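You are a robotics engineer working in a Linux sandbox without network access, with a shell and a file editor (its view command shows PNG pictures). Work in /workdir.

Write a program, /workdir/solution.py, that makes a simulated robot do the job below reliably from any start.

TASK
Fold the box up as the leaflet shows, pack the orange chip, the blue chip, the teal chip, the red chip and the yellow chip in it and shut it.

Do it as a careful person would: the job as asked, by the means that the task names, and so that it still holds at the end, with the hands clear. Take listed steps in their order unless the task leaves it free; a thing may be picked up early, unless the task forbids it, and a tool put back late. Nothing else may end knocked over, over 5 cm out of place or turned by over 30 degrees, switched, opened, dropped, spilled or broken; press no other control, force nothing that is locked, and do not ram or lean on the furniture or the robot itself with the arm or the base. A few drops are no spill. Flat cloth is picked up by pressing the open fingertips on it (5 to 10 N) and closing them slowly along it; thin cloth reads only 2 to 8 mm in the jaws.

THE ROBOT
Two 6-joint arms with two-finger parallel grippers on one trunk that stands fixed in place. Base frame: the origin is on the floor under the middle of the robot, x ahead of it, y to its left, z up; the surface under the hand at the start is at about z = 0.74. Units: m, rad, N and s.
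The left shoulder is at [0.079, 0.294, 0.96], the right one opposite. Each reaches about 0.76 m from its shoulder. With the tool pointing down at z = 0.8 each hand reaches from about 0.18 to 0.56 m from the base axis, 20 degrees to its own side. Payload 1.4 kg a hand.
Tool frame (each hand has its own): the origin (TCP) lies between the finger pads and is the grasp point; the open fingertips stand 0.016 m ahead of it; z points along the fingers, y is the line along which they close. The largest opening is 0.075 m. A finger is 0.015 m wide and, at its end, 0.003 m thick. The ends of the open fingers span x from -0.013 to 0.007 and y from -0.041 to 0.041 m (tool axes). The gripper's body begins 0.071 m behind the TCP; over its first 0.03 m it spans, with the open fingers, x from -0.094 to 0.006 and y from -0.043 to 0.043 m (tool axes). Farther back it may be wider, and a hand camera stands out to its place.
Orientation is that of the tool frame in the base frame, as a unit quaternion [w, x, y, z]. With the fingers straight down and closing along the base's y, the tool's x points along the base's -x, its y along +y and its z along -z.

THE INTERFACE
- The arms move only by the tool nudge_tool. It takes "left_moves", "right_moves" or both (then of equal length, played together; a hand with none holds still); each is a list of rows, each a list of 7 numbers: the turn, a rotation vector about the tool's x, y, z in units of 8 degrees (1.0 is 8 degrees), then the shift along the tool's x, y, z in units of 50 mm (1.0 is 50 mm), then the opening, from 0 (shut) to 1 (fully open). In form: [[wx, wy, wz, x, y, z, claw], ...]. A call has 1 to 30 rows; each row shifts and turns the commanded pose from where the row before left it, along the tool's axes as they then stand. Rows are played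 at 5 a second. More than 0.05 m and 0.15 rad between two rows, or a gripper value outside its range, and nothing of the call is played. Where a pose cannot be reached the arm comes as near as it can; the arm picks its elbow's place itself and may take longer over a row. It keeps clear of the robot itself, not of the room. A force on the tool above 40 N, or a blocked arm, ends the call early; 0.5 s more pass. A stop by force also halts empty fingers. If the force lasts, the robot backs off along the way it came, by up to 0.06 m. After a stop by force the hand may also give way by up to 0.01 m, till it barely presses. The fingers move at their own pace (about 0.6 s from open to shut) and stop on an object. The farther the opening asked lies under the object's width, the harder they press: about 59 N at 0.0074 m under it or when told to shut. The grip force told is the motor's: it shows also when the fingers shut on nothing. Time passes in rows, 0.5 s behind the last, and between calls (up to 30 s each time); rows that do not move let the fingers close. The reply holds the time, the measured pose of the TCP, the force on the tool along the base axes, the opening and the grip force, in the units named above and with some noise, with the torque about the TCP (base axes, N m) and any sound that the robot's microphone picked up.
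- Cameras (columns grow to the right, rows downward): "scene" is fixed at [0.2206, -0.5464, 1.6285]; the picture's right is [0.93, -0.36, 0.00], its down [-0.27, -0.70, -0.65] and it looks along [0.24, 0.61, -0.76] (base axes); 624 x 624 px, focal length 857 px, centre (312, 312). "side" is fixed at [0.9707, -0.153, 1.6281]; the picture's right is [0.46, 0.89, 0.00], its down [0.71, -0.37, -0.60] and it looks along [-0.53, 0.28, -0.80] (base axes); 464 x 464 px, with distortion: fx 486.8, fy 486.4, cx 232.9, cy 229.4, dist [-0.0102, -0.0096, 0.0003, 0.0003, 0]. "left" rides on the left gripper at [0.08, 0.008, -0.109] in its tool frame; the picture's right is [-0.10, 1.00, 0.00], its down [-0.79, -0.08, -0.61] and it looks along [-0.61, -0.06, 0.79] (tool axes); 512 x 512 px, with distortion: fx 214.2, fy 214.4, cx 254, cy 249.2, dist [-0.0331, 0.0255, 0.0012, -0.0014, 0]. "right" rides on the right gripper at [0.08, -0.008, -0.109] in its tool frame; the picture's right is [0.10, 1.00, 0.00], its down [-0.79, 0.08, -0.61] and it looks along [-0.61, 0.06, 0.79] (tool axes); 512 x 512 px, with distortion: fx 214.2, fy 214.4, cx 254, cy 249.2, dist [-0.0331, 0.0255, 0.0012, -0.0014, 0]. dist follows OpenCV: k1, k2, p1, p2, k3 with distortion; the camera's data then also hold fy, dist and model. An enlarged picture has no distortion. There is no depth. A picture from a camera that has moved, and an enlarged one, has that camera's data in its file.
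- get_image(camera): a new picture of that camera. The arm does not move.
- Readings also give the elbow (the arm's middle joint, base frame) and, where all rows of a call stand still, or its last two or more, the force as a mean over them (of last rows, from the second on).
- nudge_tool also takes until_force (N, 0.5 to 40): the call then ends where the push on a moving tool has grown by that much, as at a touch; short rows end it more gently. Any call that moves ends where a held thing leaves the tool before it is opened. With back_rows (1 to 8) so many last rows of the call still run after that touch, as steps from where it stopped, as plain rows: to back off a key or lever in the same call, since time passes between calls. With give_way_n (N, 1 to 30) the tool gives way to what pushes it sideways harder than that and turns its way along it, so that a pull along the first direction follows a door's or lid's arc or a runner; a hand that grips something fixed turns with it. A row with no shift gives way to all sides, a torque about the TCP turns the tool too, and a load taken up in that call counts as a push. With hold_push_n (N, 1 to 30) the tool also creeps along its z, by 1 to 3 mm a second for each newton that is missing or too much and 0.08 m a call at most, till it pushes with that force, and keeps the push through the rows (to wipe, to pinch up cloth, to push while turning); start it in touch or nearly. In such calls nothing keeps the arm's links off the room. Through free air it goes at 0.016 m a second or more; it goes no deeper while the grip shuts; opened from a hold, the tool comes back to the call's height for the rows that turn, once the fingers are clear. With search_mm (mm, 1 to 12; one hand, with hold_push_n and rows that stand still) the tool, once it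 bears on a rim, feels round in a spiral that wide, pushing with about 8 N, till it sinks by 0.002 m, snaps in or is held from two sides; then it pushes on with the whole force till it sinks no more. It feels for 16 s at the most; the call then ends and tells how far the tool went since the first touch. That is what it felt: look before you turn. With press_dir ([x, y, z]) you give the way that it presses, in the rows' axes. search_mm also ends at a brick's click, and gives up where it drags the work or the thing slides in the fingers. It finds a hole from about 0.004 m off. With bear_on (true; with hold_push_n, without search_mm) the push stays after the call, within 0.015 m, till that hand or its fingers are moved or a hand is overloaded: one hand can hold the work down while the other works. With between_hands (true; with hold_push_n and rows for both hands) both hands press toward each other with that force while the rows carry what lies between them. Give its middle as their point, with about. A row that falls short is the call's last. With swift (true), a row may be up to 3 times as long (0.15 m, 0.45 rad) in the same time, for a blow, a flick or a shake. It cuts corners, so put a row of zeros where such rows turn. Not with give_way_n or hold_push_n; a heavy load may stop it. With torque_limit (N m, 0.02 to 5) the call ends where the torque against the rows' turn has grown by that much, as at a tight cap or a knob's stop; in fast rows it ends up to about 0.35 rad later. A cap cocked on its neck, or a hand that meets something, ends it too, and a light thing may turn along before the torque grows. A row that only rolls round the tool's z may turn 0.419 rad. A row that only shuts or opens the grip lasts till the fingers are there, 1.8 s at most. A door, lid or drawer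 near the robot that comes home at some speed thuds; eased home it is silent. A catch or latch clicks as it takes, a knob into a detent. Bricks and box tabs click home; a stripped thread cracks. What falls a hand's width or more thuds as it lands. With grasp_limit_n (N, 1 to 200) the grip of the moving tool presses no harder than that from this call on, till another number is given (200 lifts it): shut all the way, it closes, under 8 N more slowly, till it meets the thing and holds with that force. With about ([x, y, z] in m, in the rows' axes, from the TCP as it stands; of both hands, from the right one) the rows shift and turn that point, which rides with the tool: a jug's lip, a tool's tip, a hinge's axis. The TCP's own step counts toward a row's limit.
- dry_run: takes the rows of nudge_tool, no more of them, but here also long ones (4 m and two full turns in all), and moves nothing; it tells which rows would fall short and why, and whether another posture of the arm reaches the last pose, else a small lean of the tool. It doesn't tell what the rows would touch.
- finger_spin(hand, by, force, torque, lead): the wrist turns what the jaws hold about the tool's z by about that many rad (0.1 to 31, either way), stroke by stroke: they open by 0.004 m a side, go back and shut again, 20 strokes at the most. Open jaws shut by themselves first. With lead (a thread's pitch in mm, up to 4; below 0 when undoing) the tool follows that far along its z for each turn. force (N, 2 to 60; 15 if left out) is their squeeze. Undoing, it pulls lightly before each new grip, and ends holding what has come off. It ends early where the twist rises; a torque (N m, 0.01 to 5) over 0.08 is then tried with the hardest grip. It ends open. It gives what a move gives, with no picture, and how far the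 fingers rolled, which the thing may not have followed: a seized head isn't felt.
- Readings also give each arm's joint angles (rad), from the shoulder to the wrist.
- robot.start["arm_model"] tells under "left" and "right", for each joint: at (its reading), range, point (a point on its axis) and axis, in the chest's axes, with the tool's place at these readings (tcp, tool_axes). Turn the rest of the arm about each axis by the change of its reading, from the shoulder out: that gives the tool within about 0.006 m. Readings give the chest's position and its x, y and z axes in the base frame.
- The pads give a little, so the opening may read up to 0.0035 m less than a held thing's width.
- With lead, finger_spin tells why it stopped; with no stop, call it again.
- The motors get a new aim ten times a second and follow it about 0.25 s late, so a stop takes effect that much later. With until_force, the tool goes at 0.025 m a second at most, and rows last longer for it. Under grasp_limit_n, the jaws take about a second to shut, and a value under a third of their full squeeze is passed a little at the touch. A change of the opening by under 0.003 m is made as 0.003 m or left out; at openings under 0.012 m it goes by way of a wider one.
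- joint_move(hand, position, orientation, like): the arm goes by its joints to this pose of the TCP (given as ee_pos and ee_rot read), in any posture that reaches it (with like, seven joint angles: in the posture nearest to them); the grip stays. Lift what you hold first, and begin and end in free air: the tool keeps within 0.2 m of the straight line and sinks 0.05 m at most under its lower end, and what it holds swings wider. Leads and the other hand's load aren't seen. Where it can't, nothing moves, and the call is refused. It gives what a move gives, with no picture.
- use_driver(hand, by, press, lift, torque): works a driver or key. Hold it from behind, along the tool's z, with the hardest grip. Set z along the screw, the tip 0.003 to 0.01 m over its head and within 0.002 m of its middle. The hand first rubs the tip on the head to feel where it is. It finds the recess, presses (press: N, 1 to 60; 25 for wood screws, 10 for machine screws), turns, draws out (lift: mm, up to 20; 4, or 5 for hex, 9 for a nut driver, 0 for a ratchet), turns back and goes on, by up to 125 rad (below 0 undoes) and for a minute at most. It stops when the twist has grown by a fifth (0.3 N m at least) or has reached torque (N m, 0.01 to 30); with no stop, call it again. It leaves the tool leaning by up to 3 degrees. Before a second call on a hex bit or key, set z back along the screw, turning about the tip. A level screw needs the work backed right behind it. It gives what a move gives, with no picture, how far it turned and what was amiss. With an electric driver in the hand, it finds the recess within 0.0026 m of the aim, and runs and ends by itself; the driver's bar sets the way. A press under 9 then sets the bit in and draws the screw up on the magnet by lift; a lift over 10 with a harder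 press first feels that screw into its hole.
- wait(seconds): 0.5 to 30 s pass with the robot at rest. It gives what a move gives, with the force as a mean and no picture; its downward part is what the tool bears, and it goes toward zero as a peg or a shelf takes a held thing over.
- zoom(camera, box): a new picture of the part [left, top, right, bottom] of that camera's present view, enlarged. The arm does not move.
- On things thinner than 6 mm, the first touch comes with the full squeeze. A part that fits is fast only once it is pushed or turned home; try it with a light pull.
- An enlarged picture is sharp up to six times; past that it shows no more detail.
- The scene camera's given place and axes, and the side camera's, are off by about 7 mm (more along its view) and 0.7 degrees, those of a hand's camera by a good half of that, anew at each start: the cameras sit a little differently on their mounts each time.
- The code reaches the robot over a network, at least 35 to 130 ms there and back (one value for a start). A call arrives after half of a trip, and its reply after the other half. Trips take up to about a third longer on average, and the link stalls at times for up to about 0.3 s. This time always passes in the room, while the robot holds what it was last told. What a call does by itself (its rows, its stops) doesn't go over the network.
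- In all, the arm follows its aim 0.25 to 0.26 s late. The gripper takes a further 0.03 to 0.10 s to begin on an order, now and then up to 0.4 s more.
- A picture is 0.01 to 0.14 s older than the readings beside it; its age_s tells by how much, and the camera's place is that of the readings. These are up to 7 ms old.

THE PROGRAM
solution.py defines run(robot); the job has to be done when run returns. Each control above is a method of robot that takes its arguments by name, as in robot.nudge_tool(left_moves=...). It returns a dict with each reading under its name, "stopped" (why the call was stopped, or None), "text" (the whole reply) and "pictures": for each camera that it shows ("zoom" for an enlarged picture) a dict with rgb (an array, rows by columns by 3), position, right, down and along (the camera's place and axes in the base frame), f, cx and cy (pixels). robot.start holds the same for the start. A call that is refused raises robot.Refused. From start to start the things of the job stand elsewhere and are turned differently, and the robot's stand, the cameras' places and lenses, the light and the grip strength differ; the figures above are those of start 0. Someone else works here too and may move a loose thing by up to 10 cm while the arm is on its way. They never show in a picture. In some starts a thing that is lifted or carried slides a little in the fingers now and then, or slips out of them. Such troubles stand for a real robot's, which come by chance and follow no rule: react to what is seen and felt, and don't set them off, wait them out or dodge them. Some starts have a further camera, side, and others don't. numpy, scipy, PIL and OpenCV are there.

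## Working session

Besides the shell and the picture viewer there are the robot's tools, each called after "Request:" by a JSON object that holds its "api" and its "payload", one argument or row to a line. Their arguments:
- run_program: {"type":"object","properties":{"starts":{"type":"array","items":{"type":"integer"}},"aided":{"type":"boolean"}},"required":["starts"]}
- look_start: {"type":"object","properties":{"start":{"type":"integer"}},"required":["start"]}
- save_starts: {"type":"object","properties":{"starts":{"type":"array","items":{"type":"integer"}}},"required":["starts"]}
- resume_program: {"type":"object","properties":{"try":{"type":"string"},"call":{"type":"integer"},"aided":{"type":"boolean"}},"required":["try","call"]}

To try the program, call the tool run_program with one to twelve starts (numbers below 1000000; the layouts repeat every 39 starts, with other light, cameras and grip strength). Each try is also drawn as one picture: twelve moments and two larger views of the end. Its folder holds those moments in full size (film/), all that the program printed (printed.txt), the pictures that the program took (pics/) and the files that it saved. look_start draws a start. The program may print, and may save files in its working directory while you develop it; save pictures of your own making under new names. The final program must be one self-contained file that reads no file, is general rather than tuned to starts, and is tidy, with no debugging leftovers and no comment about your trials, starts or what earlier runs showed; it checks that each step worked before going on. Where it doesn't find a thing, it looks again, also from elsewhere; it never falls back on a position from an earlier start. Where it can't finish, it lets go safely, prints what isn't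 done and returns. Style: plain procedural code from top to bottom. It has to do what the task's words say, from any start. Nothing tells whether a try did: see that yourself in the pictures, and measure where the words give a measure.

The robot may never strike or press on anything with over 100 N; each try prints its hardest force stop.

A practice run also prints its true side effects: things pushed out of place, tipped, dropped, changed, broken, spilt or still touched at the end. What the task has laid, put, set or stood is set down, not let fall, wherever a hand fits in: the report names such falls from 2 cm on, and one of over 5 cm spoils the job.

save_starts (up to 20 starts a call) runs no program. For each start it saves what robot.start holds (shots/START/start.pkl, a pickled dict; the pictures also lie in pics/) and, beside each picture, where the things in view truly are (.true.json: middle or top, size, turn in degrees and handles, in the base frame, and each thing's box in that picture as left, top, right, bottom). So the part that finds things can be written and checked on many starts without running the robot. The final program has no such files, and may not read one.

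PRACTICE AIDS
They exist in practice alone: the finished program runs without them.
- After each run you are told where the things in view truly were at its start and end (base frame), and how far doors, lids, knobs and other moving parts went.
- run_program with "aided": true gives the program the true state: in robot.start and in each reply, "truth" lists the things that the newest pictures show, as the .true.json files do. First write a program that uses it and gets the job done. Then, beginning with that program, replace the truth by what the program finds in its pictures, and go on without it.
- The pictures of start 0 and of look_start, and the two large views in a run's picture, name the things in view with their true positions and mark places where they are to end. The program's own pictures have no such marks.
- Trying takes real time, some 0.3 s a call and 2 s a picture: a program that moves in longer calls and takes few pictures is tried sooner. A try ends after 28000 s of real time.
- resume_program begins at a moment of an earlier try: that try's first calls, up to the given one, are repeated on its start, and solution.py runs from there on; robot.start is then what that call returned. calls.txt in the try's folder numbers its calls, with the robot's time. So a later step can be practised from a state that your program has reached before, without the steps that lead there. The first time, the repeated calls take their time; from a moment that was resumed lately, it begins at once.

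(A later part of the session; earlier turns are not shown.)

```bash
cd /workdir/src; wc -l *.py; cat e_pack.py
```

```text
  154 a_geom.py
  249 b_arm.py
   65 c_cam.py
  267 c_see_box.py
   99 c_see_chips.py
  147 c_to_look.py
  399 d_fold.py
  299 e_pack.py
   16 x1.py
   10 x2.py
   20 x3.py
  129 z_dev.py
 1854 total
# ---------------------------------------------------------------- packing

# Where the chips go on the box's floor, in their order: the back row first, then the front row.
SPOTS = {"orange": (-0.044, 0.034), "blue": (0.044, 0.034), "teal": (0, 0.034), "red": (-0.033, -0.022), "yellow": (0.033, -0.022)}


def packing_hand():
    """The right hand, unless the board keeps the box too far from it."""
    return "right" if radius("right", clear_of_board(FOR_PACKING)[:3, 3]) < 0.62 else "left"


def chip_grip(point, heading, pitch, dz=0.0):
    """The pose of a hand for a chip whose underside has its middle at point; pitch in degrees."""
    return tip_at(point + (0.006 + dz) * UP, tool_axes(heading, D(pitch)), (0.003, 0, TIP))


def chip_spot(hand, colour, pitch):
    """The hand's pose for setting down a chip that it took at this pitch; a chip that has to be tipped lands on one edge first."""
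    spot = apply(BOX["pose"], (*SPOTS[colour], CARD / 2))
    needed = far_pitch(hand, spot, min(pitch, 36))
    tipped = math.sin(D(needed - pitch))
    return chip_grip(spot - 0.012 * tipped * BOX["pose"][:3, 1], yaw_of(BOX["pose"]) + math.pi / 2, needed, 0.0005 + abs(tipped) * CHIP_WIDTH / 2)


def make_room(hand):
    """Push the first two chips apart by opening the jaws between them."""
    T = chip_spot(hand, "teal", 36)
    hover(hand, T, 0.02, 0.062)
    settle(hand, lifted(T, 0.025))
    move(hand, [T] * 2)
    move(hand, [T] * 6, np.linspace(0.02, 0.057, 6))
    hover(hand, T, 0.05, 0.062)


def put_chip(hand, colour, chip):
    point = chip[:3, 3]
    headings = sorted((yaw_of(chip) + k * math.pi / 2 for k in range(4)), key=lambda a: -math.cos(a - radial(hand, point) - 0.2))
    rise(hand, 0.062)
    grips = [(heading, far_pitch(hand, point, least)) for least in (36, 20, 8) for heading in headings[:3]]
    grip = next((grip for grip in grips if can_go(hand, [chip_grip(point, *grip, dz) for dz in (0.06, -0.003)])), None)
    if grip is None:
        raise Stuck(f"the {colour} chip is out of reach")
    T = chip_grip(point, *grip)
    hover(hand, T, 0.07, 0.062)
    settle(hand, lifted(T, 0.025))
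    move(hand, [T] * 2)
    move(hand, [T] * 4, 0, grasp_limit_n=200)
    if abs(read_gap(hand) - CHIP_WIDTH) > 0.005:
        raise Blocked("the fingers missed the chip")
    inside = in_box(point)
    move(hand, lifted(T, TABLE + (0.054 if inside else 0.036) - point[2]), step=0.008, holding=True)
    # The chip travels low, and rises only to cross the front wall.
    T = chip_spot(hand, colour, grip[1])
    if not inside:
        ahead = shifted(T, BOX["pose"][:3, 1] * (-0.125 - SPOTS[colour][1]))
        move(hand, lifted(ahead, 0.033), holding=True)
        settle(hand, lifted(ahead, 0.051), holding=True)
    settle(hand, lifted(T, 0.05), holding=True)
    settle(hand, lifted(T, 0.02), holding=True)
    move(hand, [T] * 3, holding=True)
    move(hand, [T] * 3, 0.055)
    hover(hand, T, None, 0.062)


def pack(colour):
    hand = packing_hand()
    for tolerance in (0.014, 0.02, 1, 1, 1):
        if colour == "teal":
            attempt(make_room, hand)
        attempt(put_chip, hand, colour, find_chip(hand, colour))
        chip = sight_chip(look(hand=hand), colour, BOX["pose"][:3, 3], 0.06)
        if chip is not None and in_box(chip[:3, 3], 0.015):
            CHIPS[colour] = chip[:3, 3]
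            if colour == "yellow" or math.dist(apply(inverse(BOX["pose"]), CHIPS[colour])[:2], SPOTS[colour]) < tolerance:
                return
    raise Stuck(f"the {colour} chip is not in the box")


# ---------------------------------------------------------------- shutting

PRESSER, BRACE, PUSHER = (0.006, -0.035, TIP), (0.006, 0.035, TIP), (-0.003, 0, TIP)


def on_lid(back, lid, along=0.066, lean=None):
    """The left hand with one fingertip on the lid, along from its crease; on a low lid the other one braces the back wall."""
    face = panel_frames(BOX["pose"], {"back wall": back, "lid": lid})["lid"]
    point = (apply(face, (0, 0.114 + along, -CARD / 2)) if back + lid >= 90
             else apply(face, (0, 0.2422, -CARD / 2)) - (0.128 - along) * UP)
    lean = lean or np.interp(lid, (50, 64, 78, 90), (32, 35, 26, 22))
    return tip_at(point, tool_axes(yaw_of(BOX["pose"]), D(28), -D(lean)), PRESSER)


def in_front(y, z):
    """The right hand as a flat pusher, with the edge of its shut fingers along the front wall."""
    return BOX["pose"] @ tip_at(np.array([0, y, z]), tool_axes(math.pi / 2, D(52)) @ turn(UP * math.pi / 2), PUSHER)


def in_box_frame(hand, point):
    return apply(inverse(BOX["pose"]) @ true_pose(hand), point)


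def lower_lid():
    """The right hand keeps the box from sliding while the left raises the back wall and brings the lid most of the way down."""
    hover("right", in_front(-0.095, 0.022), 0, 0.062)
    settle("right", in_front(-0.085, 0.022))
    move("right", in_front(-0.072, 0.022))
    # A lid that is bent already is pushed next to its crease, or its wings would come down on the ears.
    back, lid = BOX["angles"]["back wall"], BOX["angles"]["lid"]
    back, lid, along, lean = (back + lid, 0, 0.1, 32) if lid < 15 else (back, min(lid, 56), 0.006, 12)
    behind = shifted(on_lid(back, lid, along, lean), BOX["pose"][:3, 1] * 0.018)
    move("left", lifted(behind, 0.04), 0.07)
    settle("left", behind)
    move("left", [on_lid(a, lid, along, lean) for a in np.linspace(back, 90, 8)])
    move("left", [on_lid(90, lid + 4 * t, along + (0.066 - along) * t, lean + (32 - lean) * t) for t in (0.3, 0.6, 1, 1)])
    move("left", [on_lid(90, a) for a in (10, 18, 26, 34, 42, 50, 56, 61, 64) if a > lid + 4])


def tuck_flap(deeper):
    """The right hand bends the flap in while the lid is still high, then both hands go down. Tells whether the flap is inside."""
    def held():
        """How far the box has given way, and the lid's angle, by where the left hand's fingertips are."""
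        slack, (_, y, z) = in_box_frame("left", BRACE)[1] - 0.0705, in_box_frame("left", PRESSER)
        return slack, math.degrees(math.atan2(0.069 + slack - y, z - 0.0465))

    def push(flap):
        slack, lid = held()
        _, y, z = apply(panel_frames(np.eye(4), {"back wall": 90, "lid": lid, "flap": flap})["flap"], (0, 0.2652, -CARD / 2))
        T = in_front(y + slack - 0.001 + deeper * (flap > 90), max(z - 0.002, 0.054))
        move("right", [T] * 2, step=0.008)
        correct("right", T, 0.7)

    move("left", [on_lid(90, 64)] * 2)
    move("right", in_front(-0.105, in_box_frame("right", PUSHER)[2] + 0.005))
    for _ in range(2):
        correct("left", on_lid(90, 64), 0.7)
        move("left", [on_lid(90, 64)] * 2)
    move("right", in_front(-0.105, 0.1))
    for flap in (30, 45, 60, 75, 90, 102, 112, 118):
        push(flap)
    for lid in np.arange(66, 84, 2.5):
        if held()[1] < 75:
            move("left", [on_lid(90, lid)] * 2, load=(2 * UP, PRESSER))
            push(118)
    move("left", [on_lid(90, 82)] * 3, load=(6 * UP, PRESSER))
    ARMS["left"]["trim"], ARMS["right"]["trim"] = ARMS["left"]["bias"], ARMS["right"]["bias"]
    return held()[1] > 78


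def leave_lid(T):
    move("left", [shifted(T, z * (UP + BOX["pose"][:3, 1] / 2)) for z in (0, 0.005, 0.01, 0.02, 0.03, 0.05, 0.08)])


def close_lid():
    try:
        lower_lid()
        if not any(tuck_flap(deeper) for deeper in (0, 0.003, 0.005)):
            raise Blocked("the flap does not go in")
    except Blocked:
        if true_pose("left")[2, 3] < TABLE + 0.13:
            leave_lid(true_pose("left"))
        raise
    finally:
        # The right hand may stand under the flap, so it backs out before it rises.
        move("right", in_front(-0.115, in_box_frame("right", PUSHER)[2] + 0.015))
    move("left", [on_lid(90, lid) for lid in (85, 88, 90, 90)], load=(10 * UP, PRESSER))
    wait(20)
    leave_lid(on_lid(90, 90))


def shut():
    park("left", 0.16)
    for _ in range(3):
        attempt(close_lid)
        park("left")
        BOX["angles"].update(GUESSES[-1])
        look("back wall", "lid", "flap", hand="right")
        if BOX["angles"]["back wall"] > 80 and BOX["angles"]["lid"] > 84:
            return
    raise Stuck("the lid does not stay shut")


# ---------------------------------------------------------------- the job

# Where the box is put for each step, so that the hands reach it: x, y, its turn in degrees, and the room it needs in front.
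FOR_SIDES = (0.375, 0.4, -45, 0.17)
FOR_FRONT_EARS = (0.4, 0.28, 22, 0.18)
FOR_FRONT_WALL = (0.345, 0.235, 22, 0.123)
FOR_RIGHT_WING = (0.35, 0.228, 18, 0.08)
FOR_LEFT_WING = (0.35, 0.245, -28, 0.08)
FOR_BACK_WALL = (0.39, 0.25, 0, 0.095)
FOR_PACKING = (0.374, 0.19, -25, 0.072)


def clear_of_board(station):
    """The station's pose, swung about the left shoulder as far as it takes to keep off the chips' board."""
    x, y, degrees, room = station
    front = [(across, -ahead, 0) for across in np.linspace(-0.1, 0.1, 11) for ahead in (room, room - 0.03)]
    poses = [hinge(SHOULDER["left"], UP, D(swing)) @ flat_pose(x, y, D(degrees)) for swing in range(30)]
    return past_board(next((pose for pose in poses if not on_board(apply(pose, front), 0.01)), poses[-1]))


def fold_sides():
    if max(BOX["angles"]["left side"], BOX["angles"]["right side"]) < 76:
        name, station = first_side()
        bring(station, 0.025, how=slide)
        curl(name, 0.045, 79, 150, station)
    station = clear_of_board(FOR_SIDES)
    bring(station)
    curl(min(("left side", "right side"), key=BOX["angles"].get), 0.045, 79, 150, station)


def fold_ears():
    for end, station in (("back", FOR_SIDES), ("front", FOR_FRONT_EARS)):
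        station = clear_of_board(station)
        bring(station)
        fold_ear(f"right {end} ear", station)
        fold_ear(f"left {end} ear", station)
    for name in ("right side", "left side"):
        attempt(square_up, name)
        look(name)


def fold_front_wall():
    def wrapped():
        return BOX["angles"]["front wall"] > 78 and BOX["angles"]["wall top"] + BOX["angles"]["inner wall"] > 150

    pushes = [(25, 28), (40, 32), (14, 32), (200, 34)]
    for _ in range(7):
        if not wrapped():
            if BOX["angles"]["front wall"] < 12:
                BOX["angles"].update({"wall top": BOX["angles"]["wall top"] + BOX["angles"]["inner wall"], "inner wall": 0})
                curl("wall top", 0.0483, 67, 135, clear_of_board(FOR_FRONT_EARS))
            bring(clear_of_board(FOR_FRONT_WALL))
            park("left")
            by_left = BOX["pose"]
            look("front wall", hand="right")
            apart = twist_of(inverse(BOX["pose"]) @ by_left)
            if np.linalg.norm(apart[3:]) < 0.015:
                BOX["pose"] = BOX["pose"] @ twist(apart / 2)
            NOW["clicks"] = 0
            attempt(wrap_wall)
            park("right")
        elif pushes:
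            attempt(seat_tabs, *pushes.pop(0))
        look("front wall", "wall top", "inner wall")
        if wrapped() and NOW["clicks"] >= 2:
            BOX.update(wrapped=True, angles={**BOX["angles"], **WRAPPED})
            return
    raise Stuck("the tabs did not click into their slots" if wrapped() else "the front wall does not stay wrapped")


def crease_lid():
    curl("right wing", 0.037, 86, 155, clear_of_board(FOR_RIGHT_WING))
    curl("left wing", 0.037, 86, 155, clear_of_board(FOR_LEFT_WING))
    # The flap is left short of square: its spring against the inner wall is what holds the lid shut.
    curl("flap", 0.0366, 55, 112, clear_of_board(FOR_BACK_WALL))


def fold_back_wall():
    raise_back(clear_of_board(FOR_BACK_WALL))


def ready_to_pack():
    bring(clear_of_board(FOR_PACKING))
    park("left", 0.16)
    look(hand=packing_hand())


def persist(step, *args):
    """Run a step; where a move between its checked parts is stopped, clear the hands and take the step up again."""
    for _ in range(3):
        try:
            return step(*args)
        except Blocked:
            clear_hands()
    return step(*args)


def clear_hands():
    for hand in ("right", "left"):
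        attempt(let_go, hand)
        attempt(park, hand, 0.16)


def run(robot):
    wake(robot)
    steps = [("find the blank", calibrate), ("find the chips", find_board), ("fold the sides", fold_sides), ("fold the ears", fold_ears),
             ("fold the front wall", fold_front_wall),
             ("crease the wings and the flap", crease_lid), ("raise the back wall", fold_back_wall),
             ("put the box ready", ready_to_pack), *[(f"pack the {colour} chip", pack, colour) for colour in SPOTS], ("shut the lid", shut)]
    for done, (_, step, *args) in enumerate(steps):
        try:
            persist(step, *args)
        except (Stuck, Blocked, robot.Refused) as trouble:
            print(f"Stopped: {trouble}. Not done: {', '.join(name for name, *_ in steps[done:])}.")
            break
    else:
        print("The box is folded, packed and shut.")
    clear_hands()
```

```bash
cd /workdir/src; cat a_geom.py b_arm.py
```

```text
"""Fold a roll-end mailer from its flat blank, pack five chips in it and shut it.

Poses are 4x4 matrices in the base frame; lengths are in m and angles in rad unless they pass through D().
The box's own frame has x to its right, y toward the lid and its origin in the middle of its floor.
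"""
import math
import re

import cv2
import numpy as np
from scipy.ndimage import maximum_filter
from scipy.optimize import least_squares
from scipy.spatial.transform import Rotation

D = math.radians
UP = np.array([0.0, 0.0, 1.0])
TABLE = 0.74
CARD = 0.003
TIP = 0.016
OPEN = 0.075


class Blocked(Exception):
    """A move was out of reach or ended early."""


class Stuck(Exception):
    """A step did not work, also when it was tried again."""


# ---------------------------------------------------------------- geometry

def unit(v):
    v = np.asarray(v, float)
    return v / np.linalg.norm(v)


def wrap(angle):
    return (angle + math.pi) % (2 * math.pi) - math.pi


def turn(vec):
    return cv2.Rodrigues(np.asarray(vec, float))[0]


def turn_of(R):
    return Rotation.from_matrix(R).as_rotvec()


def frame(R=np.eye(3), p=(0, 0, 0)):
    T = np.eye(4)
    T[:3, :3], T[:3, 3] = R, p
    return T


def inverse(T):
    return frame(T[:3, :3].T, -T[:3, :3].T @ T[:3, 3])


def apply(T, points):
    return np.asarray(points, float) @ T[:3, :3].T + T[:3, 3]


def twist(x):
    return frame(turn(x[:3]), x[3:6])


def twist_of(T):
    return np.r_[turn_of(T[:3, :3]), T[:3, 3]]


def shifted(T, v):
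    return frame(T[:3, :3], T[:3, 3] + v)


def lifted(T, dz):
    return shifted(T, dz * UP)


def hinge(point, axis, angle):
    R = turn(np.asarray(axis, float) * angle)
    return frame(R, point - R @ point)


def flat_pose(x, y, yaw, z=TABLE + CARD / 2):
    return frame(turn(UP * yaw), (x, y, z))


def yaw_of(T):
    return math.atan2(T[1, 0], T[0, 0])


def tool_axes(heading, pitch=0.0, lean=0.0):
    """Fingers down with the camera looking toward heading; pitch swings the tips that way, lean to its left."""
    return turn(UP * heading) @ turn([lean, 0, 0]) @ turn([0, -pitch, 0]) @ np.diag([-1.0, 1, -1])


def tip_at(point, R, tip=(0.004, 0, TIP)):
    """The tool pose with axes R that has the given point of the tool at point."""
    return frame(R, point - R @ tip)


# ---------------------------------------------------------------- the blank

def make_panels():
    """name: (parent, point on the crease, crease axis, outline), for the flat blank."""
    def whole(half):
        return half + [(-x, y) for x, y in half[::-1]]

    def own(s, points):
        return [(s * x, y) for x, y in points][::s]

    panels = {
        "floor": (None, (0, 0), (1, 0), whole([(96.5, -69), (96.5, 69)])),
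        "front wall": ("floor", (0, -69), (-1, 0), whole([(97.9, -114.2), (97.9, -76), (96.5, -69)])),
        "wall top": ("front wall", (0, -114.2), (-1, 0), whole([(93.3, -120.9), (93.6, -114.2)])),
        "inner wall": ("wall top", (0, -120.9), (-1, 0),
                       whole([(35.2, -162.5), (37, -165.5), (68.8, -165.5), (70.6, -162.5), (90.9, -162.5), (93.3, -120.9)])),
        "back wall": ("floor", (0, 69), (1, 0), whole([(96.5, 69), (96.5, 114)])),
        "lid": ("back wall", (0, 114), (1, 0), whole([(92.5, 114), (92.5, 242.2)])),
        "flap": ("lid", (0, 242.2), (1, 0), whole([(87.3, 242.2), (75.8, 278.8)])),
    }
    for tag, s in (("right", 1), ("left", -1)):
        panels[tag + " side"] = ("floor", (s * 96.5, 0), (0, -s),
                                 own(s, [(96.5, -65.8), (141.5, -65.8), (141.5, 65.8), (96.5, 65.8)]))
        panels[tag + " front ear"] = (tag + " side", (s * 119.6, -65.6), (-1, 0),
                                      own(s, [(99.8, -123.4), (129.4, -123.4), (139.4, -103.8), (139.4, -65.6), (99.8, -65.6)]))
        panels[tag + " back ear"] = (tag + " side", (s * 119.6, 65.6), (1, 0),
                                     own(s, [(99.8, 65.6), (139.6, 65.6), (139.6, 98.1), (129.6, 117.9), (99.8, 117.9)]))
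        panels[tag + " wing"] = ("lid", (s * 92.3, 190), (0, -s),
                                 own(s, [(92.3, 120.2), (99, 121.7), (106.5, 127), (114.1, 135), (129.3, 162.1), (129.3, 221.1), (92.3, 235.5)]))
    return {name: (parent, np.r_[point, 0] / 1000, np.r_[axis, 0.0], np.array(outline) / 1000)
            for name, (parent, point, axis, outline) in panels.items()}


PANELS = make_panels()
NAMES = list(PANELS)
OUTLINE = np.array([(x, y, 0) for panel in PANELS.values() for x, y in panel[3]])
MIDDLE = np.array([0, 0.057, 0])
BOX = {"pose": None, "angles": dict.fromkeys(NAMES[1:], 0.0), "wrapped": False}


def panel_frames(pose, angles):
    """For each panel, the map from flat-blank coordinates to the frame that pose is given in; angles in degrees."""
    frames = {}
    for name, (parent, point, axis, _) in PANELS.items():
        frames[name] = pose if parent is None else frames[parent] @ hinge(point, axis, D(angles.get(name, 0)))
    return frames


def crease_frame(name, pose):
    """A frame on the table at this panel's crease, with x pointing out over the panel."""
    _, point, axis, _ = PANELS[name]
    return pose @ frame(turn(UP * math.atan2(axis[0], -axis[1])), point)
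# ---------------------------------------------------------------- the arms

SHOULDER = {"left": np.array([0.06, 0.3, 0.96]), "right": np.array([0.06, -0.3, 0.96])}
LOW = np.array([-2.55, -1.5, 0.12, -1.52, 0.06, -2.04])
HIGH = np.array([2.55, 2.03, 3.03, 1.52, 3.08, 2.04])
# An arm at the joint angles HOME, from its shoulder: a point on each axis with that axis, and the tool.
HOME = np.array([0, 0, 1, 1, 1, 0]) * math.pi / 2
JOINTS = np.array([[[0, 0, 0], [0, 0, -1]], [[0.02, 0, 0], [0, 1, 0]], [[0.02, 0, 0.264], [0, 1, 0]],
                   [[0.265, 0, 0.324], [0, 1, 0]], [[0.265, 0, 0.25], [1, 0, 0]], [[0.265, 0, 0.25], [0, 0, 1]]])
TOOL = frame(np.diag([-1.0, 1, -1]), (0.221, 0, 0.0837))
# Give per N m of each joint: of its motor, which the readings show, and of its gear, which they do not.
SOFT = np.array([0.0038, 0.0035, 0.005, 0.06, 0.057, 0.1])
SAG = np.radians([0, 0.04, 0.1, 0.6, 0.4, 0])
PARK = {"left": frame(tool_axes(0.6, 0.4), (0.33, 0.52, 0.95)), "right": frame(tool_axes(0, 0.4), (0.36, -0.3, 0.95))}
NOW = {}
ARMS = {}


def fk(hand, q):
    """The tool pose for six joint angles, and each joint's point and axis."""
    T, joints = frame(p=SHOULDER[hand]), []
    for (point, axis), angle in zip(JOINTS, q - HOME):
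        joints.append((apply(T, point), T[:3, :3] @ axis))
        T = T @ hinge(point, axis, angle)
    return T @ TOOL, joints


def ik(hand, T):
    """Joint angles for a tool pose, elbow up; None where it is too far."""
    w = apply(T, (-0.044, 0, -0.1663)) - SHOULDER[hand]
    azimuth = math.atan2(w[1], w[0])
    R = turn(UP * -azimuth) @ T[:3, :3]
    pitch, lean = math.atan2(R[0, 2], -R[2, 2]), math.asin(np.clip(R[1, 2], -1, 1))
    x, z = math.hypot(w[0], w[1]) - 0.02 - 0.074 * math.sin(pitch), w[2] + 0.074 * math.cos(pitch)
    upper, fore, kink = 0.264, math.hypot(0.245, 0.06), math.atan2(0.06, 0.245)
    c = (x * x + z * z - upper ** 2 - fore ** 2) / (2 * upper * fore)
    if abs(c) >= 1:
        return None
    bend = math.acos(c)
    shoulder = math.atan2(x, z) - math.atan2(fore * math.sin(bend), upper + fore * math.cos(bend))
    rest = turn([-lean, 0, 0]) @ turn([0, pitch, 0]) @ R
    return np.array([-azimuth, shoulder, bend + kink, math.pi - pitch - shoulder - bend - kink, math.pi / 2 + lean,
                     math.atan2(-rest[0, 1], rest[1, 1])])


def sag(T, joints):
    """How far the arm's own weight bends its gears."""
    points, axes = np.array(joints).transpose(1, 0, 2)
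    masses = [(1.47, (points[1] + points[2]) / 2, 2), (0.98, (points[2] + points[3]) / 2, 3), (0.87, points[4], 4),
              (0.7, apply(T, (-0.04, 0, -0.1)), 6)]
    levers = np.array([sum(kg * (p - points[j]) for kg, p, borne_by in masses if j < borne_by) for j in range(6)])
    return -9.81 * SAG * (axes[:, 0] * levers[:, 1] - axes[:, 1] * levers[:, 0])


def margin(hand, T):
    """How far, in rad, the pose lies inside the joints' ranges."""
    q = ik(hand, T)
    return -9 if q is None else min((q - LOW).min(), (HIGH - q).min())


def radial(hand, point):
    return math.atan2(*(point - SHOULDER[hand])[1::-1])


def radius(hand, point):
    return np.linalg.norm((point - SHOULDER[hand])[:2])


def far_pitch(hand, point, least):
    """How many degrees the hand has to be tipped out to reach a point near the table."""
    return max(least, 31 + (radius(hand, point) - 0.6) * 230)


def read_pose(hand):
    w, x, y, z = NOW["reply"][hand + "_ee_rot"]
    return frame(Rotation.from_quat([x, y, z, w]).as_matrix(), NOW["reply"][hand + "_ee_pos"])


def read_gap(hand):
    return NOW["reply"][hand + "_finger_gap"]


def read_grip(hand):
    return NOW["reply"][hand + "_grip_force"]


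def true_pose(hand):
    """Where the tool really is, by its readings, the calibration and the load that the motors show."""
    arm = ARMS[hand]
    q = ik(hand, read_pose(hand))
    bent = SAG / SOFT * (q - ik(hand, arm["aim"]) + arm["bias"])
    return lifted(arm["shift"] @ fk(hand, q + arm["offsets"] + sag(*fk(hand, q)) + bent)[0], arm["level"])


def aim_for(hand, T, load=None):
    """The command that puts the real tool at T while it bears load: (force on the tool, its point in the tool)."""
    arm = ARMS[hand]
    q = ik(hand, inverse(arm["shift"]) @ lifted(T, -arm["level"]))
    if q is not None:
        pose, joints = fk(hand, q)
        q = q - arm["offsets"] - sag(pose, joints) + arm["trim"]
        if load is not None:
            q -= (SOFT + SAG) * [np.cross(apply(pose, load[1]) - point, load[0]) @ axis for point, axis in joints]
    if q is None or (q < LOW).any() or (q > HIGH).any() or ik(hand, fk(hand, q)[0]) is None:
        raise Blocked(f"the {hand} hand cannot reach {T[:3, 3].round(2)}")
    return fk(hand, q)[0]


def between(hand, a, b, step, swing):
    """Poses from a to b on a straight line, turning the way the joints would."""
    qa, qb = ik(hand, a), ik(hand, b)
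    n = max(1, math.ceil(np.linalg.norm(b[:3, 3] - a[:3, 3]) / step), math.ceil(np.linalg.norm(turn_of(a[:3, :3].T @ b[:3, :3])) / swing))
    if n > 3:
        n = max(n, math.ceil(abs(qb - qa).max() / swing))
    while True:
        poses = [frame(fk(hand, qa + (qb - qa) * t)[0][:3, :3], a[:3, 3] + (b[:3, 3] - a[:3, 3]) * t) for t in np.arange(1, n + 1) / n]
        if all(np.linalg.norm(turn_of(p[:3, :3].T @ q[:3, :3])) < 0.148 for p, q in zip([a] + poses, poses)):
            return poses
        n += 1


def rows_for(start, path):
    rows = []
    for pose, gap in path:
        d = twist_of(inverse(start) @ pose)
        rows.append([*map(float, d[:3] / D(8)), *map(float, d[3:] / 0.05), float(np.clip(gap / OPEN, 0, 1))])
        start = pose
    return rows


def move(hand, poses, gap=None, load=None, step=0.03, swing=0.12, holding=False, **options):
    """Take the real tool through poses; gap and load hold for all of them or are given for each."""
    arm = ARMS[hand]
    poses = [poses] if isinstance(poses, np.ndarray) else poses
    gaps = np.broadcast_to(arm["gap"] if gap is None else gap, len(poses))
    loads = load if isinstance(load, list) else [load] * len(poses)
    arm["unsure"] |= load is not None
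    path, last, last_gap = [], arm["aim"], gaps[0]
    for pose, gap, load in zip(poses, gaps, loads):
        part = between(hand, last, aim_for(hand, pose, load), step, swing)
        path += zip(part, np.linspace(last_gap, gap, len(part) + 1)[1:])
        last, last_gap = part[-1], gap
    slips = 0
    while path:
        reply = NOW["reply"] = NOW["robot"].nudge_tool(**{hand + "_moves": rows_for(arm["aim"], path[:30])}, **options)
        NOW["clicks"] += reply["text"].count("click")
        arm["aim"], arm["gap"] = path[:30][-1]
        stopped = reply["stopped"] or ("out of reach" if "out of reach" in reply["text"] else "")
        if not stopped:
            path = path[30:]
            continue
        # A stop sets the commands of both hands back to where the hands stand.
        other = "left" if hand == "right" else "right"
        pressing = ARMS[other]["aim"]
        for reset in (hand, other) if reply["stopped"] else (hand,):
            ARMS[reset].update(aim=read_pose(reset), unsure=True)
        slips += 1
        # Card that slides between the fingers ends a call too, which matters only when something is carried.
        if holding or slips > 8 or "held thing" not in stopped:
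            arm["gap"] = min(read_gap(hand), OPEN) if read_grip(hand) < 15 else 0
            raise Blocked(stopped)
        if np.linalg.norm((pressing - ARMS[other]["aim"])[:3, 3]) > 0.005:
            back = [(pose, ARMS[other]["gap"]) for pose in between(other, ARMS[other]["aim"], pressing, step, swing)]
            NOW["robot"].nudge_tool(**{other + "_moves": rows_for(ARMS[other]["aim"], back)})
            ARMS[other]["aim"] = pressing
        row = re.search(r"row (\d+)", stopped)
        path = path[min(int(row[1]) if row else 30, len(path)) - 1:]
        path = [(pose, path[0][1]) for pose in between(hand, arm["aim"], path[0][0], step, swing)] + path[1:]


def can_go(hand, poses):
    """Whether the hand gets through these poses within its reach and clear of the robot."""
    try:
        aims = [ARMS[hand]["aim"]] + [aim_for(hand, T) for T in poses]
    except Blocked:
        return False
    path = [(pose, OPEN) for a, b in zip(aims, aims[1:]) for pose in between(hand, a, b, 0.05, 0.14)[::-3][::-1]]
    try:
        return "short" not in NOW["robot"].dry_run(**{hand + "_moves": rows_for(aims[0], path)})["text"]
    except NOW["robot"].Refused:
        return False


def settle(hand, T, gap=None, **options):
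    """Go to T in free air and trim away the error that the joints' friction leaves."""
    arm = ARMS[hand]
    arm["trim"] = arm["bias"]
    move(hand, [T] * 2, gap, **options)
    arm["trim"] = np.clip(ik(hand, arm["aim"]) - ik(hand, read_pose(hand)), -0.03, 0.03)
    arm["bias"] = 0.7 * arm["bias"] + 0.3 * arm["trim"]


def correct(hand, T, gain):
    """Trim the next commands by a share of the way that is still missing to T."""
    arm = ARMS[hand]
    error = ik(hand, inverse(arm["shift"]) @ T) - ik(hand, inverse(arm["shift"]) @ true_pose(hand))
    most = np.array([0.02, 0.02, 0.025, 0.12, 0.12, 0.05])
    arm["trim"] = np.clip(arm["trim"] + gain * error, -most, most)


def restate(hand):
    """Rows are relative, and a stop or a load leaves their origin unsure; a joint move in free air fixes it again."""
    T = read_pose(hand)
    x, y, z, w = map(float, Rotation.from_matrix(T[:3, :3]).as_quat())
    try:
        NOW["reply"] = NOW["robot"].joint_move(hand=hand, position=T[:3, 3].tolist(), orientation=[w, x, y, z],
                                               like=NOW["reply"][hand + "_joint angles"])
    except NOW["robot"].Refused:
        return
    ARMS[hand].update(aim=T, unsure=False)


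def rise(hand, height=0.085):
    """Go straight up until the fingertips are this high above the table, tipping the hand out where reach asks for it."""
    T = true_pose(hand)
    dz = TABLE + TIP + height - T[2, 3]
    if dz > 0.003:
        axis = np.cross(T[:3, 3] - SHOULDER[hand], UP)
        tipped = [lifted(frame(turn(unit(axis) * a) @ T[:3, :3], T[:3, 3]), dz) for a in (0, 0.15, 0.3, 0.45)]
        move(hand, max(tipped, key=lambda U: min(margin(hand, U), 0.12, margin(hand, T))))
    lag = twist_of(inverse(ARMS[hand]["aim"]) @ read_pose(hand))
    if ARMS[hand]["unsure"] or np.linalg.norm(lag[:3]) > D(2.5) or np.linalg.norm(lag[3:]) > 0.009:
        restate(hand)


def hover(hand, T, gap=None, height=0.085):
    """Rise to the travelling height and go over T."""
    rise(hand, height)
    move(hand, lifted(T, max(0, TABLE + TIP + height - T[2, 3])), gap)


def park(hand, height=0.12):
    rise(hand, height)
    move(hand, PARK[hand])


def let_go(hand):
    """Open the fingers, take the load off the hand and lift it."""
    ARMS[hand]["trim"] = ARMS[hand]["bias"]
    for _ in range(3):
        try:
            move(hand, [lifted(true_pose(hand), 0.003)] * 2, min(read_gap(hand) + 0.014, OPEN), grasp_limit_n=200)
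            return rise(hand)
        except Blocked:
            continue


def wait(seconds):
    NOW["reply"] = NOW["robot"].wait(seconds=seconds)
```

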